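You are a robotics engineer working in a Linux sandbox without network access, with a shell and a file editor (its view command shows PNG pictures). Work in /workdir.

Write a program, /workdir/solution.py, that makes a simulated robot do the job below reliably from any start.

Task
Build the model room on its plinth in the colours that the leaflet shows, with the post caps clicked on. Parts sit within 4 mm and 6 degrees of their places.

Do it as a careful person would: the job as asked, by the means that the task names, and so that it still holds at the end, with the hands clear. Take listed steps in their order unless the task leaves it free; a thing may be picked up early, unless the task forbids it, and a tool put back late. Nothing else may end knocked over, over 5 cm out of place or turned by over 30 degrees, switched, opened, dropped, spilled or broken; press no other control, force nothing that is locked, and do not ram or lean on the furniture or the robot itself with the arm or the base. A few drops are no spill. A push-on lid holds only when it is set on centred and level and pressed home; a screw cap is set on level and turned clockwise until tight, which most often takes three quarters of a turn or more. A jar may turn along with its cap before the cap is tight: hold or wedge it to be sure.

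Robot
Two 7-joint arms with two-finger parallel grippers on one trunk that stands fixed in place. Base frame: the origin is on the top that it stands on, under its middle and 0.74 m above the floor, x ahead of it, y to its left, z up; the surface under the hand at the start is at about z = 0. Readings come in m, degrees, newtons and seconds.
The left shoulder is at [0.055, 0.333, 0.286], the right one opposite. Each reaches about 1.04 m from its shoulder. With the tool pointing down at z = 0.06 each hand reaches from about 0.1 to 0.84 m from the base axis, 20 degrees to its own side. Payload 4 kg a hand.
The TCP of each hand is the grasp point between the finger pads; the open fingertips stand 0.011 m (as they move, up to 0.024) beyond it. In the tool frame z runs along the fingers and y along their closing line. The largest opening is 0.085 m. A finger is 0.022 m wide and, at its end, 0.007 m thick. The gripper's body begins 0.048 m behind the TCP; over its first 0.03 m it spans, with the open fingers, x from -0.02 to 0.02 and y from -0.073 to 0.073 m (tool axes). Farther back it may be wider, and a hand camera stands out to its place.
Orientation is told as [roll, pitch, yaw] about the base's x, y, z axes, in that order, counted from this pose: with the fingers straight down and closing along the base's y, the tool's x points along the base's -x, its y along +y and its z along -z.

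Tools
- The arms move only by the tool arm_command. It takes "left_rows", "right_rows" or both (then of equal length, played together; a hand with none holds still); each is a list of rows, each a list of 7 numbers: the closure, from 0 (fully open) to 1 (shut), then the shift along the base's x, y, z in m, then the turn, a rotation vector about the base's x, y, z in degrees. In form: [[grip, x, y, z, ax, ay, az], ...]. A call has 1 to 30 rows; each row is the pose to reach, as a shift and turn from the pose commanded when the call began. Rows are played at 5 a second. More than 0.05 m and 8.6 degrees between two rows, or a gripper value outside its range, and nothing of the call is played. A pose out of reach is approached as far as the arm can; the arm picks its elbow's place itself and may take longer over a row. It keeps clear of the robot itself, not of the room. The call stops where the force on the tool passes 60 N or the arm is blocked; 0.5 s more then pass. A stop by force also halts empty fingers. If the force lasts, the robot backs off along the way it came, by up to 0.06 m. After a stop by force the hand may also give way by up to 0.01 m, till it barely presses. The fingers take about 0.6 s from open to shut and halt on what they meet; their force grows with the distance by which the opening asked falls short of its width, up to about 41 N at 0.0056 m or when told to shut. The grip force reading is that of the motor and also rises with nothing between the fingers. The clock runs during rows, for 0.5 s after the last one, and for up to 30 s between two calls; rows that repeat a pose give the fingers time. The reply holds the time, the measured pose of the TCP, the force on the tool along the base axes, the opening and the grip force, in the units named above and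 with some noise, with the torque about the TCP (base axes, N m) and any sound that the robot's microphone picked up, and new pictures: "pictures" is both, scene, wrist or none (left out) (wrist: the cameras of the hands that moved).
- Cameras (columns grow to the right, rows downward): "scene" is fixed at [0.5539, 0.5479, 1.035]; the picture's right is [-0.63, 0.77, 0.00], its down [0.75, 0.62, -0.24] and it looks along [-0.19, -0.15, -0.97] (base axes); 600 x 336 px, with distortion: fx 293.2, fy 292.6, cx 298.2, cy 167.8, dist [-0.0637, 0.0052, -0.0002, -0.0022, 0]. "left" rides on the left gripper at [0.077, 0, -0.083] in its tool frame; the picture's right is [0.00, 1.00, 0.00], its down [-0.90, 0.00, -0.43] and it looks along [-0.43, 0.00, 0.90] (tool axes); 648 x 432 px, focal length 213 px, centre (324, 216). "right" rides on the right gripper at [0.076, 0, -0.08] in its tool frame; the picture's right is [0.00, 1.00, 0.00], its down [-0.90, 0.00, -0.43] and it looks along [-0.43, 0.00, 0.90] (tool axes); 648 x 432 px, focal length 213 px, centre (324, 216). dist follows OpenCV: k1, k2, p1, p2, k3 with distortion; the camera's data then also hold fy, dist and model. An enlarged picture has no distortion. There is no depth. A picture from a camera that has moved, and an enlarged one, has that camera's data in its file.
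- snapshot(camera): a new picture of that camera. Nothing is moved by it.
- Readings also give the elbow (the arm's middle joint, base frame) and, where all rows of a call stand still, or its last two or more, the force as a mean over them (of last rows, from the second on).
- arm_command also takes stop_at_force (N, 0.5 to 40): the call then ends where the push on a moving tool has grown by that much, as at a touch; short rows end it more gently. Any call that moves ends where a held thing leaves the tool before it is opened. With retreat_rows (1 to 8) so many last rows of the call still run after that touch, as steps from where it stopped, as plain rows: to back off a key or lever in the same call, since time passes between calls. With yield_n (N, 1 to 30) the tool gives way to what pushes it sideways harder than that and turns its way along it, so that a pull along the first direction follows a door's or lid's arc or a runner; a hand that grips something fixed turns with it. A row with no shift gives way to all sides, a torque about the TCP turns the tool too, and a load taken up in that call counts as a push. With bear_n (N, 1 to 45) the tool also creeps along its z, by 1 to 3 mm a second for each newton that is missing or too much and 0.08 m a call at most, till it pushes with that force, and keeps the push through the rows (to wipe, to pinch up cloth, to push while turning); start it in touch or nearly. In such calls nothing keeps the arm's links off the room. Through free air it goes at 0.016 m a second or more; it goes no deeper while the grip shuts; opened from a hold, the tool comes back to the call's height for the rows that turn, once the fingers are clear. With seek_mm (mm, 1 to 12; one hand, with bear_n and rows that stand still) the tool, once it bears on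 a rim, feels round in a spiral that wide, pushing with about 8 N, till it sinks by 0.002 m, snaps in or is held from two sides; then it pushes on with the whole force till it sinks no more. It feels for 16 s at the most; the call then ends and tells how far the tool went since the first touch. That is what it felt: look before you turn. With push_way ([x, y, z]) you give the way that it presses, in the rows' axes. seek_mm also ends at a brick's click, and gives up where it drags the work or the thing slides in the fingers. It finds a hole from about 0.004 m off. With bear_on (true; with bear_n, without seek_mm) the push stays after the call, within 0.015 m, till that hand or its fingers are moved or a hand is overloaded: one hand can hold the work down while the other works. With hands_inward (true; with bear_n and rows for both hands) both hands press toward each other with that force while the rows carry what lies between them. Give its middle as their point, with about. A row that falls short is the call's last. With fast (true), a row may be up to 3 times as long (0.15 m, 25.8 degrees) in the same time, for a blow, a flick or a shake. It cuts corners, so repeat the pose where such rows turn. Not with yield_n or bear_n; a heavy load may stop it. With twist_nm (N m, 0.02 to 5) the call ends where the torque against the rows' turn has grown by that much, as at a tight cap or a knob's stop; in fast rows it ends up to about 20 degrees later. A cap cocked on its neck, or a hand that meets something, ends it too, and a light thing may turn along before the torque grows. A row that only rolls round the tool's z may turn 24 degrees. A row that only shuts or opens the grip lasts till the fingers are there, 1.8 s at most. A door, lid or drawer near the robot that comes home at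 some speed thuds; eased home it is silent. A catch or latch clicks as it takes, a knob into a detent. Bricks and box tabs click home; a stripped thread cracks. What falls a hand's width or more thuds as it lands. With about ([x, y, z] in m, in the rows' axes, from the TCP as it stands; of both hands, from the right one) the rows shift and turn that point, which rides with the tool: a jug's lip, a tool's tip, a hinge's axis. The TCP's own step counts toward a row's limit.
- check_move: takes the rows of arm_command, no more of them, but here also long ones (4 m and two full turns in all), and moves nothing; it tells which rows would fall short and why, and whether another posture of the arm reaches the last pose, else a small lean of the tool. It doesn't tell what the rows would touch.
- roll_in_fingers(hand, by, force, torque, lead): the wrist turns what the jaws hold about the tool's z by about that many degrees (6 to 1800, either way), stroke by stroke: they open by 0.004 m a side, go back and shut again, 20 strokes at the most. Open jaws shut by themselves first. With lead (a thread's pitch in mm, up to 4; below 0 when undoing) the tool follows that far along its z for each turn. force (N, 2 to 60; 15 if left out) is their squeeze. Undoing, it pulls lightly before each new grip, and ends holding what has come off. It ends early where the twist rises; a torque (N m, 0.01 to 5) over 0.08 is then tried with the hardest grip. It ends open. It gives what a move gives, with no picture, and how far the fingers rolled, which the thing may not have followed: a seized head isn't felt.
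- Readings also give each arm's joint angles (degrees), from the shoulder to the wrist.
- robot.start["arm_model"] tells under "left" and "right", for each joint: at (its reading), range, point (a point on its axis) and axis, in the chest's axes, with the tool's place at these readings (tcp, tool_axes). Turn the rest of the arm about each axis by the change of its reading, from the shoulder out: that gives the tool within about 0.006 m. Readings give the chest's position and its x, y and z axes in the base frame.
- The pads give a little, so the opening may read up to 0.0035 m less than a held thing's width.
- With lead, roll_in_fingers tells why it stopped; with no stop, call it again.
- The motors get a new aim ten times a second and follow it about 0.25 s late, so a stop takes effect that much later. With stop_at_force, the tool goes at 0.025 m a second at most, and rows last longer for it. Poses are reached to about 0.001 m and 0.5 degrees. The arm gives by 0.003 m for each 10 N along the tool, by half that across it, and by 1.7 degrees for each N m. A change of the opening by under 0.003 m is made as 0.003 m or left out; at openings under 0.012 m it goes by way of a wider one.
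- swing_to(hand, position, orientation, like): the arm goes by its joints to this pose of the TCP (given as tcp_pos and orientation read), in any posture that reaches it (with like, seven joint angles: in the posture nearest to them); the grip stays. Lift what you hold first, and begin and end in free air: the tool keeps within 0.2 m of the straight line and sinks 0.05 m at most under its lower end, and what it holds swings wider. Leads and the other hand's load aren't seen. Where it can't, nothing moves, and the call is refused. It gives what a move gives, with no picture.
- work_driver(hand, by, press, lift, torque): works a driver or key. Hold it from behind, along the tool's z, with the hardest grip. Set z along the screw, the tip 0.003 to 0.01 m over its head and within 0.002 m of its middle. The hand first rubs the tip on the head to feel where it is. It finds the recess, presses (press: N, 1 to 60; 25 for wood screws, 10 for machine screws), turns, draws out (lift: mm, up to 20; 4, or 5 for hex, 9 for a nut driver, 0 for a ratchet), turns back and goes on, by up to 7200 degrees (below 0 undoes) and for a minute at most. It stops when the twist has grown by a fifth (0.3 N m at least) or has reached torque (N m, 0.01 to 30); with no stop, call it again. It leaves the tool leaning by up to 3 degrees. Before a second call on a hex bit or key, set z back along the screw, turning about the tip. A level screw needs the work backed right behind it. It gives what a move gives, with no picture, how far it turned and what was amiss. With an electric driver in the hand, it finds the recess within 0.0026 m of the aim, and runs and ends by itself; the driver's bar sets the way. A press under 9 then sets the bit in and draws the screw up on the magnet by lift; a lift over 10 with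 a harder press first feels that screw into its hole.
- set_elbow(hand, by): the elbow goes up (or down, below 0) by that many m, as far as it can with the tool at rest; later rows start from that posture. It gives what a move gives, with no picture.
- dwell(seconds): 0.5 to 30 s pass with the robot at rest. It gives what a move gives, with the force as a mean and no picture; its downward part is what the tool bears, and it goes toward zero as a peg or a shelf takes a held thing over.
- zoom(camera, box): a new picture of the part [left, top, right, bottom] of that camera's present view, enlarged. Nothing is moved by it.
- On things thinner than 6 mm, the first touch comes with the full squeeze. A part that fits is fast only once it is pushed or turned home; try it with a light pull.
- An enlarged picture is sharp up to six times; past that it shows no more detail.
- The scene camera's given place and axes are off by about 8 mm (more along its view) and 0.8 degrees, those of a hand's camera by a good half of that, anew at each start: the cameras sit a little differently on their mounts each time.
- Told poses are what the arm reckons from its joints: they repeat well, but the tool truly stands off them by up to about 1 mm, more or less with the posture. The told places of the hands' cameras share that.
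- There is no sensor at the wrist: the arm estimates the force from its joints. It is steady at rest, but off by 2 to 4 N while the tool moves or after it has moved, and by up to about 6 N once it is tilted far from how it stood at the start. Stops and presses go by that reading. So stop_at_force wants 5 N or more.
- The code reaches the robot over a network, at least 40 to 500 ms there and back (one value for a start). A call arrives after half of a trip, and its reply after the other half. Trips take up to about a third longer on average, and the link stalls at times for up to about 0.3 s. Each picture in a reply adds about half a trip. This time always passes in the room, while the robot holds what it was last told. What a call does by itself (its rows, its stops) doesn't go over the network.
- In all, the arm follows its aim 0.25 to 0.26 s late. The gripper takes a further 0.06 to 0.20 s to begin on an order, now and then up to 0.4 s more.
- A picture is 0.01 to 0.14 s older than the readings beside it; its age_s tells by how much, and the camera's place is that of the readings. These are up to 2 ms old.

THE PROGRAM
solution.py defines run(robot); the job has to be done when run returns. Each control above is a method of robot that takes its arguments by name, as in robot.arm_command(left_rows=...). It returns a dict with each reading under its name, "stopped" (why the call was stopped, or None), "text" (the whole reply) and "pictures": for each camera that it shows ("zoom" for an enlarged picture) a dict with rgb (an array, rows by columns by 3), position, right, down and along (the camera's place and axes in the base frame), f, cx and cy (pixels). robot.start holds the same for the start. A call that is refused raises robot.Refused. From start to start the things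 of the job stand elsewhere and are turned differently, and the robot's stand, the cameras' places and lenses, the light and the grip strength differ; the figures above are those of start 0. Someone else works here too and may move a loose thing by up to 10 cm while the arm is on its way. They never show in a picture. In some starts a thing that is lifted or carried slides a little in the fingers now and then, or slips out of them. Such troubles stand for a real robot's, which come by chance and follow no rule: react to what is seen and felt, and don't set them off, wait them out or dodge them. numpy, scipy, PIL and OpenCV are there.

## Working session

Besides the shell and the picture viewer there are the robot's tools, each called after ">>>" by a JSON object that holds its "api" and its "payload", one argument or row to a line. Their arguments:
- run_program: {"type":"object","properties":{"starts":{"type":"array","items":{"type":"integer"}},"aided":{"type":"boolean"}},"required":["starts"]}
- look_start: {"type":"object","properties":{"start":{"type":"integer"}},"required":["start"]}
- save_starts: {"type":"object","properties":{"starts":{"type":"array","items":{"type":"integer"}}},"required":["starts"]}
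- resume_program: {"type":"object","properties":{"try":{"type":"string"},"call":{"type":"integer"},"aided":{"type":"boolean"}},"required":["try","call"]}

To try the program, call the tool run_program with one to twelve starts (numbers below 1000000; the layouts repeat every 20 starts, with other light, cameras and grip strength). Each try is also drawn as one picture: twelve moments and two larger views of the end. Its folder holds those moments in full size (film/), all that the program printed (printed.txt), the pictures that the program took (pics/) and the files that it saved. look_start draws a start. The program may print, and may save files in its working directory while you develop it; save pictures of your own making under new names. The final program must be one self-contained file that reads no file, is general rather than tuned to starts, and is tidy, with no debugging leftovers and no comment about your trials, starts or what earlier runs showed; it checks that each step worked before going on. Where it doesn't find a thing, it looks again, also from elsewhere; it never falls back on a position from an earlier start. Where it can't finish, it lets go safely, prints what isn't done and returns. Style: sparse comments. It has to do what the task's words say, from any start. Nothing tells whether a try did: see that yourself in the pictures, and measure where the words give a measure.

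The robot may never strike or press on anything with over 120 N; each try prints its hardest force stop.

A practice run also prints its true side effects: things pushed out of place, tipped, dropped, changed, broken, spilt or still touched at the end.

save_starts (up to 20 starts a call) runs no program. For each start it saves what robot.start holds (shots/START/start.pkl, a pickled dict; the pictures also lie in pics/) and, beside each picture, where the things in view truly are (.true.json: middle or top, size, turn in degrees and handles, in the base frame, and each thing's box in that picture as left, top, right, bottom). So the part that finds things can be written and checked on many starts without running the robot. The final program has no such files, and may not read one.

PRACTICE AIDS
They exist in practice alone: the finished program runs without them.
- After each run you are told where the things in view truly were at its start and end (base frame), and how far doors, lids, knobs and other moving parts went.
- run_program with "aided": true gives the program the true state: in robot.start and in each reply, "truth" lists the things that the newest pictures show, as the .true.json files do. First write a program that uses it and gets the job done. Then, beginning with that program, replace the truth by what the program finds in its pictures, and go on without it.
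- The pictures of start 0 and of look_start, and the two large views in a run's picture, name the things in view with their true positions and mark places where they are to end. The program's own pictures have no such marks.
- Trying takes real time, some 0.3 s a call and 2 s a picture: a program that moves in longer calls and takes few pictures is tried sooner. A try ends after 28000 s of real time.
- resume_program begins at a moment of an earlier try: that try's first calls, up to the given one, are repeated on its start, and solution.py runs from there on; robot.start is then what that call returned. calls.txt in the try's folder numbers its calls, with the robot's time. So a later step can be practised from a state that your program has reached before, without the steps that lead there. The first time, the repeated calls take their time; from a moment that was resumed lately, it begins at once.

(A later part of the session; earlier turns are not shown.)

```bash
cd /workdir && cat dev/src/p7_build.py
```

```text
# ---------------------------------------------------------------- building

ASIDES = [frame(np.array([x, y, 0]) * MM) for x, y in ((0, 0), (0, 0), (0, 0.6), (0, -0.6), (0.8, 0), (-0.8, 0))]


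def posts_of(target):
    """The names of the posts that a part at this place of the plinth goes between or onto."""
    return [name for name, shape, T in STEPS if shape is POST and np.linalg.norm((T - target)[:2, 3]) < 0.08]


def anyhow(grip):
    """The cost of what comes after a grip that only has to get a part into the open."""
    return 0.0


def entry_height(shape, target):
    """How far over its seat a part first meets what it goes into."""
    if shape is POST:
        return TENON
    return POST_TOP + (shape is CAP) * PEG.size[2] + shape.size[2] / 2 - target[2, 3]


Thing = collections.namedtuple('Thing', 'shape pose')


class Builder(Bench):
    def __init__(self, robot):
        super().__init__(robot)
        self.shunned, self.nudged = [], []
        self.station = self.grasped = self.lost = self.lent = self.released = None
        self.tops = {name: np.r_[T[:2, 3], POST_TOP] for name, shape, T in STEPS if shape is POST}

    def seat(self, shape, target):
        """Where a part ends and where it enters, with the posts standing as they were seen."""
        seat = self.plinth @ target
        entry = shifted(seat, entry_height(shape, target) * Z)
        if shape is not POST:
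            tops = [apply(self.plinth, self.tops[name]) for name in posts_of(target)]
            entry[:2, 3] = np.mean(tops, 0)[:2]
            if shape is CAP:
                seat[:2, 3] = entry[:2, 3]
            else:
                entry[:3, :3] = turn(Z, (heading(tops[1] - tops[0]) - heading(seat[:3, 0]) + 90) % 180 - 90) @ seat[:3, :3]
        return seat, entry

    def best_setting(self, shape, target, tool, width):
        """Cost, flip and height of release for putting a part in its place with the tool at this pose on it."""
        seat = self.seat(shape, target)[0]
        room, best = self.room().around(seat[:3, 3]), (np.inf, None, 0)
        for flip in shape.flips[::2 if shape is CAP else 1]:
            T = seat @ flip @ tool
            if T[2, 2] < -0.6 and abs(T[2, 1]) < 0.2:
                for early in (0, 0.008, 0.016, 0.024, 0.034) if shape.size[0] > 0.1 else (0,):
                    if early / 0.02 < best[0]:
                        cost = room.strain(self.arm, shifted(T, early * Z), width + 8 * MM, rises=(0, 0.015, 0.04, 0.07))
                        best = min(best, (cost + early / 0.02, flip, early), key=lambda option: option[0])
        return best

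    def rank(self, fit):
        """Low for a part that is best taken next: well seen, and in the model's way."""
        return np.interp(apart(fit.pose, self.plinth[:3, 3]), (0.1, 0.14, 0.38, 0.6), (-1, 0, 0, 0.8)) - fit.quality

    def locate(self, shape):
        """A loose part of this shape, freshly seen from close by; one that got lost on the way comes first."""
        for again in range(4):
            tried, fits = [], sorted(self.loose + self.leads, key=self.rank)
            known = [fit for fit in fits if fit.shape is shape or (fit.shape.colour == shape.colour and fit.quality < 0.7)]
            if again and shape.kind in PANELS:
                known += [fit for fit in fits if fit.shape.kind in PANELS and fit.quality > 0.55]
            for place in [self.lost] * (self.lost is not None) + [fit.pose[:3, 3] for fit in known]:
                if len(tried) < 4 and all(np.linalg.norm((place - p)[:2]) > 0.06 for p in tried):
                    tried.append(place)
                    self.inspect(place, LOOKOUT + 0.07 * (again % 2))
                    self.lost = None
                    near = [thing for thing in self.loose
                            if thing.shape is shape and thing.quality > 0.65 and apart(thing.pose, place) < 0.08]
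                    if near:
                        return max(near, key=lambda thing: thing.quality - 3 * apart(thing.pose, place))
            if not any(thing.shape is shape and thing.quality > 0.65 for thing in self.loose) or again:
                self.sweep()
        raise Trouble(f'no {shape.colour} {shape.kind} was found')

    def drag(self, T, shift, force):
        """Presses with the shut fingers at this pose and slides what lies under them."""
        arm = self.arm
        arm.opening = 0.0
        self.travel(shifted(T, 0.018 * Z), gently=True)
        if arm.touch(shifted(T, -0.008 * Z)):
            arm.move(arm.aim, shifted(arm.aim, shift), step=0.005, bear_n=force, push_way=[0, 0, -1])
        arm.move(shifted(arm.aim, 0.04 * Z), step=0.01)

    def pull_plinth(self):
        """Slides the plinth outward where it stands too near the arm to be worked on."""
        clutter = self.clutter()
        for _ in range(4):
            self.station = self.plinth
            shift, room = choose_shift(self.arm, self.plinth, clutter, self.loose), self.room()
            if np.linalg.norm(shift) < 0.016:
                return
            spots = [self.plinth[:3, 3] + DECK * Z + ahead * unit(shift) for ahead in (0.075, 0.06, 0.04)]
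            cost, T = cheapest((cost + 0.3 * i, T) for i, spot in enumerate(spots) for cost, T in [choose_touch(self.arm, room, spot)])
            if cost == np.inf:
                raise Trouble('the plinth is out of reach')
            self.drag(T, shift, 20)
            self.plinth = shifted(self.plinth, shift)
            self.find_plinth()

    def plinth_strayed(self):
        return gap(self.plinth, self.station)[0] > 0.015

    def pick(self, thing, pose, grip, opening, spread=None):
        """Closes the fingers on a part, after a last look at it."""
        arm, shape = self.arm, thing.shape
        T = pose @ grip.tool
        way = approach(T)
        overlap = (apply(pose, shape.skin) @ way).max() - (apply(T, arm.skin(opening)[0]) @ way).min()
        rise = overlap + 0.012
        arm.opening = opening
        self.shunned.append(T)
        self.travel(shifted(T, rise * way), gently=apply(pose, shape.skin)[:, 2].min() < 5 * MM)
        view = self.look(outline(shape, pose, 0.012))
        if spread is None:
            upright = np.abs(pose[2, :3]) > 0.7
            spread = leeway(np.where(upright, 0.5, 4), np.where(upright & (shape is not CAP), 3, 0.3))
        fit = Fit(shape, pose, [view], spread, self.screens(thing) + self.stands + PLINTH.boxes.at(self.plinth), (6, 4) + FINE)
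        if fit.count > 15 and (fit.quality < 0.4 or gap(fit.pose, pose)[0] > 2 * spread[:3].max()):
            raise Trouble(f'the {shape.kind} is not where it was')
        T = fit.pose @ grip.tool
        arm.reach(shifted(T, rise * way))
        if arm.touch(T) and gap(arm.pose, T)[0] > np.clip(overlap - 4 * MM, 2 * MM, 8 * MM):
            arm.move(shifted(arm.aim, rise * way))
            raise Trouble(f'the fingers met something beside the {shape.kind}')
        if abs(arm.grip() - grip.width + 1 * MM) > 3 * MM:
            arm.open(opening)
            arm.move(shifted(arm.aim, rise * way))
            raise Trouble(f'the fingers did not close on the {shape.kind}')
        self.shunned, self.nudged, self.prop = [], [], Boxes()
        self.grasped = inv(arm.pose) @ fit.pose
        self.held = shape, self.grasped

    def meeting(self, roll=0):
        """The helper's pose when a part changes hands: level, and pointing at the working arm's side."""
        side = np.sign(self.arm.shoulder[1])
        return frame((self.arm.shoulder[0] + 0.32, 0.1 * side, 0.28), turn(Y, roll) @ axes(-side * X, side * Y))

    def best_handover(self, shape, tool, width):
        """Cost, helper's pose and helper's grip for passing on a part that is held with the tool at this pose on it."""
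        options, width_there = [], shape.size[1] + 0.03
        for roll in range(-135, 136, 45):
            H = self.meeting(roll)
            hand = Room((finger_boxes(width_there) + palm_boxes(width_there) + self.helper.rigid).at(H))
            for grip in helper_grips(shape) if self.helper.ease(H) > 5 else ():
                T = H @ inv(grip) @ tool
                if T[2, 2] < -0.6:
                    options.append((hand.strain(self.arm, T, width + 0.016), H, grip))
        return cheapest(options)

    def hand_over(self):
        """Passes the part to the helper, which turns it upright."""
        arm, helper, shape = self.arm, self.helper, self.held[0]
        cost, H, grip = (*self.best_handover(shape, inv(self.held[1]), arm.width), None)[:3]
        if cost == np.inf:
            raise Askew(f'the {shape.kind} cannot be passed on')
        self.travel(H @ inv(grip) @ inv(self.held[1]))
        helper.opening = shape.size[1] + 0.03
        self.travel(H @ frame(-0.1 * Z), helper)
        self.measure_hold([self.look(outline(shape, arm.pose @ self.held[1], 0.014))])
        H = arm.pose @ self.held[1] @ grip
        helper.reach(H @ frame(-0.04 * Z))
        helper.feel(H, 7)
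        if abs(helper.grip() - shape.size[1] + 1 * MM) > 3 * MM:
            helper.open(WIDE_OPEN / 2 + 0.01)
            raise Trouble(f'the other hand did not get the {shape.kind}')
        self.lent, self.held = (shape, inv(helper.pose) @ arm.pose @ self.held[1]), None
        arm.open(arm.width + 0.014)
        arm.reach(shifted(arm.aim, 0.08 * approach(arm.aim)), step=0.02)

    def take_back(self, target):
        helper, (shape, hold) = self.helper, self.lent
        helper.reach(self.meeting())
        self.other_hand = helper.front() + helper.rigid.at(helper.pose)
        thing = Thing(shape, helper.pose @ hold)
        plan = self.plan_grip(thing, lambda grip: self.best_setting(shape, target, grip.tool, grip.width)[0])
        if not plan:
            raise Trouble(f'the {shape.kind} cannot be taken back')
        self.pick(thing, *plan[1:], leeway((4, 2, 6), (1, 4, 2)) if shape is not POST else leeway((4, 2, 6), (1, 4, 1)))
        helper.open(helper.width + 0.02)

    def withdraw_helper(self):
        helper = self.helper
        self.lent, self.other_hand = None, Boxes()
        if helper.aim[2, 2] > -0.5:
            helper.open(helper.width + 0.02)
            helper.move(helper.aim @ frame(-0.09 * Z), step=0.02)
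        self.park(helper)

    def best_rest(self, tool, width):
        """Cost and tool pose for setting a cap down on the plinth's floor: nearly upright, or else squarely on its side."""
        room, options = self.room().around(self.plinth[:3, 3]), []
        cap, fingers = apply(inv(tool), CAP.skin), self.arm.skin(width)[0]
        for yaw, pitch, spot in itertools.product(range(0, 360, 30), range(-66, 67, 4), (0.015, 0.04)):
            R = tool_down(yaw, pitch)
            tilt = angle(R @ tool[2, :3], Z)
            if tilt < 32 or 85 < tilt < 91:
                place = apply(self.plinth, np.array([spot, -spot, DECK])) - R @ inv(tool)[:3, 3] * (1, 1, 0)
                height = max(0.5 * MM - (cap @ R[2]).min(), 2 * MM - (fingers @ R[2]).min())
                options.append(((tilt / 20) ** 2 if tilt < 32 else 9, frame(place + height * Z, R)))
        best = np.inf, None
        for cost, T in sorted(options, key=lambda option: option[0]):
            if cost < best[0]:
                best = cheapest([best, (cost + room.strain(self.arm, T, width + 8 * MM), T)])
        return best

    def set_down(self):
        arm = self.arm
        cost, T = self.best_rest(inv(self.held[1]), arm.width)
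        if cost == np.inf:
            raise Askew('the cap cannot be set down')
        self.travel(shifted(T, 0.02 * Z))
        arm.feel(T, 7)
        self.lost = (arm.pose @ self.held[1])[:3, 3]
        self.let_go()

    def measure_hold(self, views, height=None):
        """Finds how the part sits in the fingers now; it may have slid, rolled or swivelled. A touch tells its height."""
        shape, tool = self.held[0], self.arm.pose
        pose, closing = tool @ self.grasped, np.abs(self.grasped[1, :3]) > 0.7
        if height is not None:
            pose[2, 3] = height
        upright, pads = np.abs(pose[2, :3]) > 0.7, self.arm.tip() - 0.011 * tool[:3, 2]
        slack = 0.7 if shape.kind in GROOVED else 1.5
        spread = leeway(np.where(closing, 1, np.where(upright, 2 * slack if height is None else 0.3, slack)), np.where(closing, 4, 0.4))
        rolls, doubt = ((0, -4, 4), 25) if shape is CAP else ((0,), 6)
        fits, depth = [], (apply(pose, shape.skin) - self.arm.tip())[:, 2].max() / MM
        for slides, swivels, enough in (((0, 4, 8, 13), (0, -5, 5, -12, 12), 0.65),
                                        ((0, 8, 16), (0, -10, 10, -22, 22, -32, 32, -44, 44), 0.42),
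                                        (np.arange(depth, 16, -5), (0, -5, 5, -12, 12), 0.65)):
            for slid, swivel, rolled in itertools.product(slides if height is None else (0,), swivels, rolls):
                start = turned(shifted(pose, (rolled * np.cross(Z, tool[:3, 1]) - slid * Z) * MM), turn(tool[:3, 1], swivel), pads)
                fits.append(Fit(shape, start, views, spread, self.structure() + self.other_hand, (4,) + FINE,
                                pivot=apply(inv(start), pads)))
            fit = max(fits, key=lambda fit: fit.match - np.dot(gap(fit.pose, pose), (doubt, 0.004)))
            if fit.match > (0.8 if shape.kind in PANELS else enough):
                self.held = shape, inv(tool) @ fit.pose
                return fit
        raise Askew(f'the {shape.kind} has shifted too far in the fingers')

    def measure_pegs(self, names, views, held=Boxes()):
        """Finds the tops of the posts, which may lean in their sockets."""
        for name in names:
            guess = self.plinth @ frame(self.tops[name])
            fit = Fit(PEG, guess, views, leeway((2, 2, 0.1), 0.01), self.screens(name) + held, (4,) + FINE)
            if fit.score > 0.55 and fit.count > 20:
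                self.tops[name] = apply(inv(self.plinth), fit.pose[:3, 3])

    def measure_all(self, target, detail, height=None):
        """Looks at the held part and its place together; False if the plinth is not where it was."""
        shape, hold = self.held
        whole = np.vstack([outline(shape, self.arm.pose @ hold, 0.014), outline(PLINTH, self.plinth, 0)])
        views = [self.look(whole), self.look(detail)]
        self.measure_hold(views, height)
        held = shape.boxes.at(self.arm.pose @ self.held[1]).grown(0.5 * MM)
        if not self.track_plinth(views, held=held):
            return False
        if shape is not POST:
            self.measure_pegs(posts_of(target), views, held)
        return True

    def tool_poses(self, target, flip):
        """The tool with the held part at its seat and at its entry."""
        return [T @ flip @ inv(self.held[1]) for T in self.seat(self.held[0], target)]

    def hover(self, target, flip):
        """Where the held part waits to go in: a panel or rail with the wooden floor behind its far end, to show it well."""
        entry, shape = self.tool_poses(target, flip)[1], self.held[0]
< truncated lines 278-339 >
... heights = np.r_[0.019, np.arange(0.008, -0.012, -0.003)]
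        return not self.arm.sink([shifted(seat, height * Z) for height in heights]) and self.arm.pose[2, 3] < seat[2, 3] + 5 * MM

    def let_go(self):
        arm = self.arm
        arm.open(arm.width + 9 * MM)
        self.held = None
        arm.move(shifted(arm.aim, 0.045 * approach(arm.aim)), step=0.015)

    def put(self, target):
        """Lowers the held part into its place and lets go; tells whether it was let go before it was home."""
        arm, shape = self.arm, self.held[0]
        for aside in ASIDES:
            cost, flip, early = self.best_setting(shape, target, inv(self.held[1]), arm.width)
            if cost == np.inf:
                raise Trouble(f'the hand has no room to put the {shape.kind} in')
            self.line_up(target, flip)
            flip = flip @ aside
            if self.plant(target, flip) if shape is POST else (
                    self.set_on(target, flip) if shape is CAP else self.slide_in(target, flip, early)):
                self.let_go()
                return early > 0
            arm.move(shifted(arm.aim, (self.tool_poses(target, flip)[1][2, 3] + 0.02 - arm.aim[2, 3]) * Z), step=0.008)
        raise Askew(f'the {shape.kind} would not go in')

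    def survey(self):
        """Views of the model from three sides."""
        region = np.vstack([outline(PLINTH, shifted(self.plinth, z * Z), 0) for z in (0, 0.16)])
        views = self.circle(self.plinth[:3, 3], region)
        if not self.track_plinth(views):
            self.find_plinth()
            views = self.circle(self.plinth[:3, 3], None)
        return views

    def find_in_place(self, name, shape, target, views):
        """The part's pose on the plinth, if it is at its place or straight over it."""
        seat, screens = self.plinth @ target, self.screens(name) + PLINTH.boxes.at(self.plinth)
        if shape is CAP:
            heights = (0, 0.005)
        else:
            heights = (0, 0.008) if shape is POST else np.arange(0, 0.05, 0.008)
        fits = [Fit(shape, shifted(seat, h * Z), views, leeway((2, 2, 4), 3), screens, (5,) + FINE) for h in heights]
        fit = max(fits, key=lambda fit: fit.quality - 3 * gap(fit.pose, seat)[0])
        pose = inv(self.plinth) @ fit.pose
        off, tilt = np.linalg.norm((pose - target)[:2, 3]), angle(pose[:3, 2], Z)
        if fit.quality > 0.55 and off < (6 if shape is CAP else 3) * MM and tilt < 12:
            return pose
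        if shape is POST:
            peg = Fit(PEG, self.plinth @ frame(self.tops[name]), views, leeway((2, 2, 1), 0.01), screens, (4,) + FINE)
            if peg.score > 0.7 and peg.count > 30 and abs(peg.pose[2, 3] - POST_TOP) < 2 * MM:
                return target
        return None

    def press_home(self, shape, target, pose):
        """Pushes a part down with the shut fingers; tells how much too high it is then."""
        arm = self.arm
        home, top = (apply(self.plinth @ T, shape.size / 2 * Z) for T in (target, pose))
        cost, T = choose_touch(arm, self.room().around(home), home)
        if cost == np.inf:
            raise Trouble(f'the hand has no room to press the {shape.kind} home')
        T = shifted(T, (top - home) * (1, 1, 0))
        arm.opening = 0.0
        self.travel(shifted(T, (top[2] - home[2] + 0.014) * Z))
        if not arm.touch(shifted(T, -0.007 * Z)):
            raise Trouble(f'the fingers did not meet the {shape.kind}')
        if shape is CAP and arm.tip()[2] - home[2] > 5 * MM:
            return arm.tip()[2] - home[2]
        return arm.press(50 if shape is CAP else 12, home) - home[2]

    def plan_grip(self, thing, *purposes):
        """A grip for the first purpose that has one; if need be, one that leaves it to touch to find what is in the way."""
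        for tray_height, purpose in itertools.product((TRAY, BARE_TRAY, 0.0), purposes):
            room = self.room(thing, wary=tray_height > 0).around(thing.pose[:3, 3], tray_height)
            plan = choose_grip(self.arm, room, thing.shape, thing.pose, purpose, self.shunned)
            if plan:
                return plan
        return None

    def note_prop(self, thing):
        """A panel that leans steeply has something behind its upper edge, whether or not that was seen."""
        pose, (length, thickness, height) = thing.pose, thing.shape.size
        up, points = pose[:3, 2] * np.sign(pose[2, 2]), apply(pose, thing.shape.skin)
        if thing.shape.kind in PANELS and 0.35 < up[2] < 0.94 and abs(pose[2, 0]) < 0.3 and pose[2, 3] > 0.03:
            if self.room(thing, wary=False).boxes.distance(points[points[:, 2] > pose[2, 3]]).min() > 4 * MM:
                top = pose[:3, 3] + height / 2 * up
                self.prop = Boxes((0, thickness, 0), (length / 2, thickness / 2, top[2] + 8 * MM)).at(
                    frame(top * (1, 1, 0), turn(Z, heading(up) - 90)))

    def slide(self, thing, shift, room):
        """Drags a part that lies flat; False where the hand has no room for that."""
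        points = apply(thing.pose, thing.shape.skin)
        top = np.r_[points.mean(0)[:2], points[:, 2].max()] + 2 * MM * unit(shift)
        for above in (-1 * MM, 6 * MM):  # if they can, the fingertips bear on this part alone
            cost, T = choose_touch(self.arm, room.along(shift), top, above)
            if cost < np.inf:
                self.drag(T, shift, 7)
                return True
        return False

    def shove(self, thing, shift, room):
        """Pushes a part from behind; False where the hand has no room for that."""
        arm, stroke = self.arm, choose_shove(self.arm, room, thing, shift)
        if stroke is None:
            return False
        T, arm.opening = stroke
        over = (apply(thing.pose, thing.shape.skin)[:, 2].max() - T[2, 3] + 0.036) * Z
        self.travel(shifted(T, over), gently=True)
        if not arm.touch(T):
            arm.feel(shifted(T, shift + 8 * MM * unit(shift)), 12)
            arm.move(shifted(arm.aim, -5 * MM * unit(shift)))
        arm.move(shifted(arm.aim, over), step=0.01)
        return True

    def nudge(self, thing):
        """Moves a part to where the hand can take it, or else toward open space; False where there is no such move."""
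        points, room = apply(thing.pose, thing.shape.skin), self.room(thing, wary=False).around(thing.pose[:3, 3], 0.0)
        lying, upright, options = np.ptp(points[:, 2]) < 0.035, thing.pose[2, 2] > 0.98, []
        for cost, shift in nudges(thing, room.boxes):
            lengthwise = abs(unit(shift) @ thing.pose[:3, 0]) > 0.9
            if lying or (lengthwise if thing.shape.kind in PANELS else not upright):
                plan = choose_grip(self.arm, room, thing.shape, shifted(thing.pose, shift), anyhow, ())
                if plan or lying or not upright:
                    cost += plan[0] if plan else 30 - 300 * room.boxes.distance(points + shift).mean()
                    for extra, push in ((0, self.shove), (3, self.slide))[:1 + lying]:
                        tries = sum(push == before and angle(shift, way) < 45 for before, way in self.nudged)
                        options.append((cost + extra + 6 * tries, push, shift))
        for _, push, shift in sorted(options, key=lambda option: option[0]):
            if push(thing, shift, room):
                self.nudged.append((push, shift))
                self.lost, self.shunned = thing.pose[:3, 3] + shift, []
                return True
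        return False

    def take_up(self, shape, target):
        """Lifts a loose part: so that it can go straight to its place, or else be turned, or at least be laid in the open."""
        def straight(grip):
            return self.best_setting(shape, target, grip.tool, grip.width)[0]

        def turning(grip):
            return (self.best_rest(grip.tool, grip.width) if shape is CAP else self.best_handover(shape, grip.tool, grip.width))[0]

        first = self.locate(shape)
        self.note_prop(first)
        others = [thing for thing in self.loose if thing.shape is shape and thing is not first and thing.quality > 0.9]
        for purposes, thing in itertools.product(((straight, turning), (anyhow,)), [first] + sorted(others, key=self.rank)):
            plan = self.plan_grip(thing, *purposes)
            if plan:
                break
        if not plan or len(self.shunned) > 4:
            if any(self.nudge(hemmed) for hemmed in [first] + others if hemmed.quality > 0.8):
                raise Trouble(f'the {shape.kind} had to be slid clear first')
        if not plan:
            raise Trouble(f'the hand has no room to take the {shape.kind}')
        self.pick(thing, *plan[1:])
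        self.loose.remove(thing)
        self.arm.move(shifted(self.arm.aim, 0.028 * Z), step=0.01)

    def fetch(self, shape, target):
        """Ends with a part in the hand, held so that it can be put in its place."""
        for _ in range(4):
            if self.helper.holding:
                self.take_back(target)
                self.withdraw_helper()
            if not self.held:
                if self.plinth_strayed():
                    self.sweep()
                    self.pull_plinth()
                self.take_up(shape, target)
            if self.best_setting(shape, target, inv(self.held[1]), self.arm.width)[0] < np.inf:
                return
            if self.plinth_strayed():
                raise Askew(f'the plinth has moved to where the {shape.kind} cannot go in')
            self.set_down() if shape is CAP else self.hand_over()
        raise Trouble(f'the {shape.kind} could not be turned')

    def settle(self, name, shape, target, early):
        """Checks a part that was let go, and pushes it home where it needs that."""
        views = self.survey()
        pose = self.find_in_place(name, shape, target, views)
        if pose is None:
            self.released = None
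            raise Trouble(f'the {shape.kind} is not in its place')
        if shape is CAP or (shape is not POST and (early or pose[2, 3] - target[2, 3] > 1.5 * MM)):
            proud = self.press_home(shape, target, pose)
            if shape is CAP and proud < 2.5 * MM and not self.link.clicks:
                self.press_home(shape, target, target)
            if proud > 2.5 * MM and not (shape is CAP and self.link.clicks):
                self.released = None
                raise Trouble(f'the {shape.kind} does not go home')
        self.built[name] = shape, target
        if shape is not CAP:
            self.measure_pegs([post for post in self.tops if post in self.built], views)

    def do(self, name, shape, target):
        if self.released is None:
            self.fetch(shape, target)
            self.link.clicks = 0
            self.released = self.put(target)
            self.lost = apply(self.plinth, target[:3, 3])
        self.settle(name, shape, target, self.released)
        self.released = self.lost = None

    def put_aside(self, arm):
        """Lays what the hand holds on a bare patch of table."""
        spots = level_grid(self.plinth[:3, 3], 0.46, 0.02, 0).reshape(-1, 3)
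        spots = np.array([p for p in spots if 0.27 < self.arm.radius(p) < 0.62 and 0.27 < arm.radius(p) < 0.7
                          and min(other.radius(p) for other in (self.arm, self.helper) if other is not arm) > 0.42])
        space = np.minimum(cKDTree(self.clutter()).query(spots)[0], PLINTH.boxes.at(self.plinth).distance(spots))
        spot = spots[np.argmax(np.minimum(space, 0.13) - 0.05 * np.linalg.norm(spots - arm.aim[:3, 3], axis=1))]
        T = frame(spot + 0.03 * Z, tool_down(arm.azimuth(spot) + 180))
        self.travel(shifted(T, 0.29 * Z), arm)
        arm.reach(shifted(T, 0.14 * Z), step=0.012)
        arm.sink([shifted(T, height * Z) for height in np.arange(0.135, 0, -0.004)])
        arm.open(WIDE_OPEN)
        self.held, self.lent, self.lost, self.other_hand = None, None, spot, Boxes()
        arm.reach(shifted(T, 0.2 * Z))

    def recover(self, afresh):
        """After a trouble: notes where a dropped part may be and lifts the hands clear; afresh, it empties them too."""
        arm, helper = self.arm, self.helper
        if self.held and not arm.holding:
            self.lost, self.held = arm.pose[:3, 3], None
        if self.lent and not helper.holding and not self.held:
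            self.lost = helper.pose[:3, 3]
        if self.held or not helper.holding:
            self.withdraw_helper()
        if not self.held:
            arm.open(arm.width + 9 * MM)
        arm.move(shifted(arm.aim, np.clip(LOOKOUT - arm.aim[2, 3], 0.03 * (arm.aim[2, 3] < 0.36), 1) * Z), step=0.02)
        if afresh and helper.holding:
            self.park(arm)
            self.put_aside(helper)
            self.park(helper)
        elif afresh and self.held:
            self.put_aside(arm)
        if afresh and any(apart(thing.pose, self.plinth[:3, 3]) < 0.14 for thing in self.loose):
            self.inspect(self.plinth[:3, 3])

    def persist(self, name, step, attempts):
        """Tries a step until it works; False if it never does."""
        trouble = None
        for attempt in range(attempts):
            try:
                if trouble:
                    self.recover(isinstance(trouble, Askew) or attempt % 3 == 0)
                step()
                return True
            except Trouble as fresh:
                trouble = fresh
                print(f'{name}: {trouble}')
        return False

    def check(self):
        """Looks the model over, rights caps that lean, and forgets what is not in its place."""
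        for last in (False, False, True):
            views = self.survey()
            poses = {name: self.find_in_place(name, shape, target, views) if shape.kind in ('wall', 'cap') else target
                     for name, (shape, target) in self.built.items()}
            leaning = [name for name, pose in poses.items()
                       if pose is not None and self.built[name][0] is CAP and gap(pose, self.built[name][1])[0] > 3 * MM]
            if last or not leaning:
                self.built = {name: part for name, part in self.built.items() if poses[name] is not None}
                return
            for name in leaning:
                self.press_home(*self.built[name], poses[name])

    def leave(self):
        if self.held or self.helper.holding:
            self.recover(True)
        for arm in (self.helper, self.arm):
            self.park(arm)


def run(robot):
    job = Builder(robot)
    if job.persist('looking round', job.set_up, 3):
        job.persist('plinth', job.pull_plinth, 2)
        for step in STEPS:
            if not job.persist(step[0], functools.partial(job.do, *step), 16):
                break
        job.persist('last check', job.check, 2)
    job.persist('hands', job.leave, 3)
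    missing = [name for name, _, _ in STEPS if name not in job.built]
    print('Not done: ' + ', '.join(missing) if missing else 'The model room is built.')
```

```bash
cd /workdir && sed -n 275,345p dev/src/p7_build.py; cat dev/src/p6_job.py
```

```text
    def hover(self, target, flip):
        """Where the held part waits to go in: a panel or rail with the wooden floor behind its far end, to show it well."""
        entry, shape = self.tool_poses(target, flip)[1], self.held[0]
        if shape.kind not in GROOVED:
            return shifted(entry, (0.028 if shape is CAP else 0.02) * Z)
        inward, ahead = self.plinth[:3, :3] @ unit(target[:3, 3] * (-1, -1, 0)), unit(entry[:3, 0] * (1, 1, 0))
        sight = (entry @ (self.held[1] - self.arm.camera.mount))[:3, 3] + shape.size[0] / 2 * ahead
        back = np.clip(0.016 - POST_TOP * (sight @ ahead) / sight[2], 0, 0.04)
        options = [shifted(entry, 0.028 * Z + share * (0.045 * inward - back * ahead)) for share in (1, 0.67, 0)]
        return max(options, key=lambda T: self.arm.ease(T) > 2)

    def line_up(self, target, flip):
        """Holds the part ready to go in, going by pictures that show both it and its entry."""
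        arm, shape = self.arm, self.held[0]
        for _ in range(6):
            self.travel(self.hover(target, flip))
            seen = np.vstack([outline(shape, T, 0.014) for T in (arm.pose @ self.held[1], self.seat(shape, target)[1])])
            if shape.kind in GROOVED:
                ahead = (seen - arm.pose[:3, 3]) @ unit(arm.pose[:3, 0] * (1, 1, 0))
                seen = seen[ahead > np.median(ahead)]
            if not self.measure_all(target, seen):
                self.find_plinth()
                continue
            distance, degrees = gap(self.hover(target, flip), arm.pose)
            if distance < 8 * MM and degrees < 2.5:
                return
        raise Trouble(f'the {shape.kind} could not be lined up')

    def plant(self, target, flip):
        """Stands the post beside its socket, where it can be measured best, and feels it in from there."""
        arm = self.arm
        entry = self.tool_poses(target, flip)[1]
        beside = shifted(entry, -4 * MM * unit(entry[:3, 0] * (1, 1, 0)))
        arm.reach(shifted(beside, 0.014 * Z))
        if not arm.touch(shifted(beside, -0.03 * Z)):
            return False
        rim = (self.seat(POST, target)[1] @ flip @ inv(self.grasped))[2, 3]
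        if arm.pose[2, 3] > rim - 5 * MM:
            rim, foot = arm.pose[2, 3], self.plinth @ shifted(target, (DECK + 0.01 - target[2, 3]) * Z)
            if not self.measure_all(target, outline(CAP, foot, 0.012), target[2, 3] + TENON):
                return False
            entry = self.tool_poses(target, flip)[1]
            if gap(entry, arm.aim)[1] > 9:
                return False
            arm.move(shifted(arm.aim, 0.009 * Z), shifted(entry, 0.006 * Z), shifted(entry, 0.002 * Z), step=0.004)
        arm.seek()
        return rim - arm.pose[2, 3] > 0.009

    def slide_in(self, target, flip, early):
        """Lowers a panel or rail down the grooves; False if it catches."""
        seat, entry = self.tool_poses(target, flip)
        total = entry[2, 3] - seat[2, 3]
        depths = np.r_[-0.016, -0.011, 0.005, 0.011, 0.017, np.arange(0.032, total - early - 0.01, 0.02)]
        depths = np.r_[depths, total - (early or np.arange(0.006, -0.012, -0.004))]
        poses = [blend(entry, seat, np.clip(depth / total, 0, 1)) for depth in depths]
        poses = [shifted(T, (entry[2, 3] - depth - T[2, 3]) * Z) for T, depth in zip(poses, depths)]
        self.arm.reach(poses[0])
        self.arm.sink(poses[1:])
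        return self.arm.pose[2, 3] - seat[2, 3] < early + 0.014

    def set_on(self, target, flip):
        """Lowers a cap onto its peg; False if it stands on top of the peg or meets nothing."""
        seat, entry = self.tool_poses(target, flip)
        self.arm.reach(shifted(entry, 0.016 * Z))
        heights = np.r_[0.019, np.arange(0.008, -0.012, -0.003)]
        return not self.arm.sink([shifted(seat, height * Z) for height in heights]) and self.arm.pose[2, 3] < seat[2, 3] + 5 * MM

    def let_go(self):
        arm = self.arm
        arm.open(arm.width + 9 * MM)
        self.held = None


# ---------------------------------------------------------------- looking round the table

LOOKOUT, HIGH_LOOKOUT = 0.205, 0.3
BORDER = Boxes.spans((-95, 95, 61, 95, 0, 22), (-95, -61, -95, 95, 0, 22), (87, 95, -95, 95, 0, 22), (-95, 95, -95, -87, 0, 22))
ON_TABLE = leeway((25, 25, 0.4), (0.05, 0.05, 8))
FINE = (3, 2, 1.2, 1.2)


def outline(shape, pose, margin):
    return Boxes((0, 0, 0), shape.size / 2 + margin).at(pose).corners()[0]


def level_grid(middle, reach, step, height):
    ticks = np.arange(-reach, reach, step)
    return np.stack(np.meshgrid(ticks + middle[0], ticks + middle[1], [height]), -1)[:, :, 0]


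def levelled(pose):
    """The pose, turned so that its axis nearest to the vertical is vertical."""
    axis = pose[:3, np.abs(pose[2, :3]).argmax()]
    return turned(pose, swing(axis, Z * np.sign(axis[2])), pose[:3, 3])


class Bench:
    """The arms, and what is known of the plinth and the parts."""

    def __init__(self, robot):
        self.link = Link(robot)
        self.arm, self.helper = Arm(self.link, 'left'), Arm(self.link, 'right')
        self.columns = sum((Boxes(arm.shoulder * (1, 1, 0.5), (0.06, 0.025, 0.2), turn(Z, a))
                            for arm in (self.arm, self.helper) for a in range(0, 180, 45)), Boxes())
        self.plinth = None
        self.built, self.loose, self.leads = {}, [], []
        self.stands, self.prop, self.other_hand, self.trays = Boxes(), Boxes(), Boxes(), ()
        self.held, self.sweeps, self.overview = None, 0, []

    def look(self, points=None, arm=None):
        arm = arm or self.arm
        if points is None:
            picture = self.link.call('snapshot', camera=arm.side)['pictures'][arm.side]
        else:
            picture = self.link.call('zoom', camera=arm.side, box=arm.camera.frame_box(arm.pose, points))['pictures']['zoom']
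        return View(picture, arm.camera, arm.front())

    def structure(self, without=None):
        return sum((shape.boxes.at(self.plinth @ T) for name, (shape, T) in self.built.items() if name != without), Boxes())

    def screens(self, without=None, quality=0.0):
        """All known things but the plinth and one loose or built part."""
        return sum((thing.shape.boxes.at(thing.pose) for thing in self.loose if thing is not without and thing.quality > quality),
                   self.structure(without) + self.other_hand)

    def room(self, without=None, wary=True):
        boxes = self.columns + self.prop + (self.stands + TRUNK if wary else Boxes())
        if self.plinth is not None:
            boxes = boxes + PLINTH.boxes.at(self.plinth) + self.screens(without, 0.0 if wary else 0.8)
        return Room(boxes, cKDTree(self.trays) if len(self.trays) else None)

    def unaccounted(self):
        """The shapes of which fewer are built in, held or seen well than the model needs."""
        shapes = [part[0] for part in (self.held, *self.built.values()) if part]
        shapes += [thing.shape for thing in self.loose if thing.quality > 0.75]
        return [shape for shape in PARTS if shapes.count(shape) < sum(step[1] is shape for step in STEPS)]

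    def travel(self, goal, arm=None, gently=False):
        """Up, across at the lowest clear height, and down to the goal; gently, it feels its way down."""
        arm = arm or self.arm
        if arm.twisted() and self.helper.aim[2, 2] < -0.5 and gap(arm.aim, goal)[0] > 0.012:
            arm.untwist()
        start, winding = arm.aim, arm.winding(arm.aim, goal)
        distance, degrees = gap(start, goal)
        if distance < 0.012 and degrees < 6:
            return arm.reach(goal)
        points = np.vstack([skin[::2] for skin in arm.skin(max(arm.opening, arm.width))])
        if self.held and arm is self.arm:
            part = apply(self.held[1], self.held[0].skin)
            points = np.vstack([points, part, part - 0.02 * goal[2, :3]])
        height, room = max(start[2, 3], goal[2, 3]), self.room()
        route = arm.route(*(shifted(T, (height - T[2, 3]) * Z) for T in (start, goal)), winding)
        unseen = 0.17 if POST in self.unaccounted() else 0.08
        lift, floor = 0.0, unseen if apart(start, goal[:3, 3]) > 0.06 else 0.03
        for T in route:
            low = apply(T, points)
            low = low[low[:, 2] < min(low[:, 2].min() + 0.15, 0.2)]
            while len(low) and lift < 0.3 and (low[:, 2].min() + lift < floor or room.distance(low + lift * Z) < 0.018):
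                lift += 0.01
        route = [shifted(T, lift * Z) for T in route]
        if arm.move(shifted(start, (height + lift - start[2, 3]) * Z), *route, *[goal] * (not gently)) and gently:
            arm.feel(goal, 15)
        arm.stuck = np.any(np.greater(gap(arm.pose, goal), (5 * MM, 3)))
        if arm.stuck:
            raise Trouble(f'the {arm.side} hand did not get where it was sent')
        arm.raise_elbow()

    def vantage(self, place, yaw, height=LOOKOUT):
        """The hand over the place, or as near to that as it can be; at yaw 0 the camera is on the far side."""
        arm = self.arm
        out = arm.azimuth(place)
        height = max(height, np.interp(arm.radius(place), (0.53, 0.56), (LOOKOUT, HIGH_LOOKOUT)))  # tall things stand farther off
        p = arm.shoulder * (1, 1, 0) + np.clip(arm.radius(place), 0.22, 0.64) * bearing(out) + height * Z
        return frame(kept_off(p, np.zeros(3), 0.15), tool_down(out + 180 + yaw))

    def circle(self, place, points, yaws=(-115, 0, 115), height=LOOKOUT):
        """Views of the points from several sides."""
        views, roll = [], self.arm.posture(self.arm.aim).roll
        for yaw in sorted(yaws, reverse=roll < 0):
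            self.travel(self.vantage(place, yaw, height))
            views.append(self.look(points))
        return views

    def park(self, arm):
        yaw = np.clip(-arm.posture(arm.aim).roll, -120, 120)
        self.travel(frame(arm.shoulder * (1, 1, 0) + (0.3, 0, 0.33), tool_down(180 + yaw)), arm)

    def spot_plinth(self):
        """A first idea of where the plinth is."""
        pictures, arms = self.link.robot.start['pictures'], (self.arm, self.helper)
        views = [View(pictures[arm.side], arm.camera, arm.front()) for arm in arms]
        views.append(View(pictures['scene'], Camera(pictures['scene'])))
        for out in (0, 30, -30, None):
            guesses = [guess for view in views for guess in plinth_guesses(view) if guess[0] > 0.64]
            if guesses:
                return max(guesses, key=lambda guess: guess[0])[1]
            for arm in arms if out is not None else ():
                self.travel(frame(arm.shoulder * (1, 1, 0) + 0.34 * bearing(out) + 0.3 * Z, tool_down(out + 180)), arm)
            views = [self.look(arm=arm) for arm in arms]
        raise Trouble('the plinth is nowhere in sight')

    def set_up(self):
        """Picks the working arm, finds its camera's true place and colour cast on the plinth, and surveys the table."""
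        place = self.spot_plinth()[:3, 3]
        self.arm, self.helper = sorted((self.arm, self.helper), key=lambda arm: arm.radius(place))
        self.park(self.helper)
        camera = self.arm.camera
        for _ in range(4):
            camera.error, camera.balance = np.eye(4), np.ones(3, np.float32)
            self.travel(self.vantage(place, np.clip(-self.arm.posture(self.arm.aim).roll, -90, 90), 0.27))
            guesses = plinth_guesses(self.look())
            if not guesses:
                continue
            pose, place = guesses[0][1], guesses[0][1][:3, 3]
            views = self.circle(place, outline(PLINTH, pose, 0.02), (-135, -45, 45, 135))
            balance_on_plinth(views, pose)
            fit = Fit(PLINTH, pose, views, ON_TABLE, reach=(16, 12, 9, 7, 5) + FINE, camera=camera)
            if fit.score > 0.84:
                break
        else:
            raise Trouble('the plinth could not be measured')
        self.plinth = fit.pose
        balance_on_plinth(views, self.plinth)
        self.sweep(views)

    def sweep(self, plinth_views=()):
        """Looks over the table, each time from other places, and notes where parts seem to be."""
        arm, centre = self.arm, self.plinth[:3, 3]
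        span, outward = (54, 80, 45, 100)[self.sweeps % 4], 0.04 * (self.sweeps % 3)
        ends = np.clip(arm.azimuth(centre) + np.array([-span, span]), *sorted((-72 * arm.mirror, 110 * arm.mirror)))
        ends = sorted(ends, key=lambda out: abs(out - arm.azimuth(arm.aim[:3, 3])))
        self.sweeps += 1
        self.overview = []
        for i, out in enumerate(np.linspace(*ends, 1 + round(np.ptp(ends) / 18))):
            radius = max(arm.radius(centre), 0.25) + (0.09 + outward) * (i % 2 == self.sweeps % 2)
            self.travel(self.vantage(arm.shoulder + radius * bearing(out), 0, 0.26))
            self.overview.append(self.look())
        if plinth_views:
            self.plinth = Fit(PLINTH, self.plinth, plinth_views + self.overview, ON_TABLE, reach=FINE, camera=arm.camera).pose
        self.leads = [fit for fit in self.detect(self.overview, centre, 0.5)
                      if fit.quality > 0.25 and 0.09 < arm.radius(fit.pose[:3, 3]) < 0.8 and fit.pose[0, 3] > -0.1
                      and apart(self.helper.aim, fit.pose[:3, 3]) > 0.2]
        for lead in self.leads:
            fresh = all(gap(lead.pose, thing.pose)[0] > 0.02 for thing in self.loose)
            if fresh and lead.quality > 0.75 and self.plausible(lead) and not self.over_plinth(lead):
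                self.loose.append(lead)

    def clutter(self):
        """Points round the plinth where the last sweep did not show bare table, or where a part lies."""
        cells, plinth = level_grid(self.plinth[:3, 3], 0.52, 4 * MM, 0), PLINTH.boxes.at(self.plinth)
        taken = share_seen(self.overview, 'table', cells, self.screens() + plinth) < 0.3
        cells = cells[ndimage.binary_opening(taken, np.ones((3, 3)))]
        parts = [apply(thing.pose, thing.shape.skin) * (1, 1, 0) for thing in self.loose]
        points = np.vstack([cells[plinth.distance(cells) > 0.012], *parts])
        return points[plinth.distance(points) > 5 * MM]

    def detect(self, views, centre, radius, hints=()):
        """Fits for all that looks like a loose part, best first; with those hidden, it looks again for what is lacking."""
        needed = [shape for shape in PARTS if any(shape is s and name not in self.built for name, s, _ in STEPS)]
        things, kept = [[(hint.shape, hint.pose)] for hint in hints if hint.shape in needed], []
        plinth = PLINTH.boxes.at(self.plinth)
        for shapes in filter(None, (needed, self.unaccounted())):
            known = sum((fit.shape.boxes.at(fit.pose) for fit in kept if fit.quality > 0.8), self.structure())
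            hull = Hull(views, {shape.colour for shape in shapes}, centre, radius, BORDER.at(self.plinth) + known)
            fits = [best_fit(guesses, views, known + plinth) for guesses in candidates(hull, shapes) + things]
            things, kept = [], distinct(kept + fits, self.structure() + plinth)
        return kept

    def inspect(self, place, height=LOOKOUT):
        """A close look at the parts round a place."""
        region = np.array([(x, y, z) for x in (-0.11, 0.11) for y in (-0.11, 0.11) for z in (0, 0.1)]) + place * (1, 1, 0)
        views = self.circle(place, region, height=height)
        self.track_plinth(views, needed=False)
        hints = [thing for thing in self.loose + self.leads if apart(thing.pose, place) < 0.1]
        found = [fit for fit in self.detect(views, place, 0.17, hints)
                 if fit.quality > 0.4 and (apart(fit.pose, place) < 0.1 or not self.over_plinth(fit))]
        self.loose = [thing for thing in self.loose if thing not in hints
                      and all(gap(thing.pose, fit.pose)[0] > 0.02 for fit in found)] + found
        for i, thing in enumerate(self.loose):
            if thing in found:
                self.loose[i] = self.refine(thing, views)
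        self.loose = [thing for thing in self.loose if self.plausible(thing)
                      and thing.quality > (0.7 if thing.shape is CAP or self.over_plinth(thing) else 0.55)]
        doubtful = [fit for fit in hints + found if fit not in self.leads and not self.over_plinth(fit)]
        self.leads = [lead for lead in self.leads + doubtful
                      if apart(lead.pose, place) > 0.04 and all(gap(lead.pose, thing.pose)[0] > 0.02 for thing in self.loose)]
        self.note_stands()
        cells = level_grid(place, 0.1, 2 * MM, TRAY)
        tray = ndimage.uniform_filter(share_seen(views, 'tray', cells, self.screens()), 3) > 0.6
        self.trays = cells[ndimage.binary_opening(tray, np.ones((4, 4)))][:, :2]

    def note_stands(self):
        """The block that the posts stand in is hard to see, but their row shows where it is."""
        feet = [thing.pose[:3, 3] * (1, 1, 0) for thing in self.loose if thing.shape is POST and thing.pose[2, 2] > 0.99]
        for foot, other in itertools.product(feet, feet + list(self.stands.centre * (1, 1, 0))):
            if abs(np.linalg.norm(other - foot) - 0.054) < 3 * MM and self.stands.distance(foot[None]) > 5 * MM:
                self.stands += Boxes.spans((-26, 26, -19, 19, 0, 27)).at(frame(foot, turn(Z, heading(other - foot))))

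    def plausible(self, thing):
        """Whether the part is outside the robot and the table, with anything to bear it up; if not, it is not real."""
        points = apply(thing.pose, thing.shape.skin)
        borne = points[:, 2].min() < 0.034 or self.screens(thing).distance(points).min() < 3 * MM
        return borne and points[:, 2].min() > -3.5 * MM and (self.columns + TRUNK).distance(thing.pose[None, :3, 3]) > 0

    def over_plinth(self, thing):
        """There the model's own white edges may pass for a part."""
        return np.abs(apply(inv(self.plinth), thing.pose[:3, 3])[:2]).max() < 0.1

    def refine(self, thing, views):
        """The part's pose with its neighbours taken into account; level, if that fits as well."""
        screens, shape = self.screens(thing) + PLINTH.boxes.at(self.plinth), thing.shape
        guesses = cap_guesses(thing.pose[:3, 3]) if shape is CAP else [thing.pose]
        if shape is POST and thing.pose[2, 2] < 0.99:
            guesses.append(thing.pose @ frame(R=turn(X, 180)))
        free = max((Fit(shape, T, views, leeway(8, 15), screens) for T in guesses),
                   key=lambda fit: fit.quality - angle(fit.pose[:3, 2], Z) / 1000)
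        flat = frame(free.pose[:3, 3]) if shape is CAP else levelled(free.pose)
        level = Fit(shape, flat, views, leeway(5, np.where(np.abs(flat[2, :3]) > 0.9, 5, 0.05)), screens, (5,) + FINE)
        return level if level.quality > free.quality - (0.025 if shape is CAP else 0.18) else free

    def track_plinth(self, views, needed=True, held=Boxes()):
        """Follows the plinth, which is loose; True if it is where it was thought to be."""
        fit = Fit(PLINTH, self.plinth, views, ON_TABLE, self.screens() + held, (7, 5) + FINE)
        if fit.score > 0.5 and fit.count > 60:
            if needed or gap(fit.pose, self.plinth)[0] > 2 * MM:
                self.plinth = fit.pose
            return True
        return False

    def find_plinth(self):
        """Looks for a plinth that has moved, with what stands on it."""
        was = self.plinth
        near = sorted(itertools.product((0, -0.025, 0.025), (0, -0.025, 0.025), (0, -16, 16, -32, 32)), key=np.linalg.norm)
        for yaw, height in ((0, 0.3), (90, 0.33), (-90, 0.33)):
            self.travel(self.vantage(was[:3, 3], yaw, height))
            view = self.look()
            held = self.held[0].boxes.at(self.arm.pose @ self.held[1]) if self.held else Boxes()
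            seeds = [was] + [T @ frame(R=turn(Z, a)) for _, T in plinth_guesses(view)[:5] for a in range(0, 360, 90)]
            for x, y, degrees in near:
                for seed in (T for T in seeds if gap(T, was)[0] < 0.25):
                    guess = shifted(seed, (x, y, 0)) @ frame(R=turn(Z, degrees))
                    for reach in ((14, 10, 7, 5, 3), (5,) + FINE):
                        fit = Fit(PLINTH, guess, [view], ON_TABLE, self.structure().at(guess @ inv(was)) + held, reach)
                        guess = fit.pose
                    if fit.score > 0.7 and fit.count > 100 and self.corner_fits(fit.pose, [view], held):
                        self.plinth = fit.pose
                        return
        raise Trouble('the plinth was not found again')

    def corner_fits(self, pose, views, held):
        """Whether the plinth shows its wide borders where this pose has them, not a quarter turn on."""
        poses = [pose @ frame(R=turn(Z, a)) for a in range(0, 360, 90)]
        scores = [Fit(PLINTH, T, views, ON_TABLE, self.structure().at(T @ inv(self.plinth)) + held, FINE).score for T in poses]
        return np.argmax(scores) == 0
```

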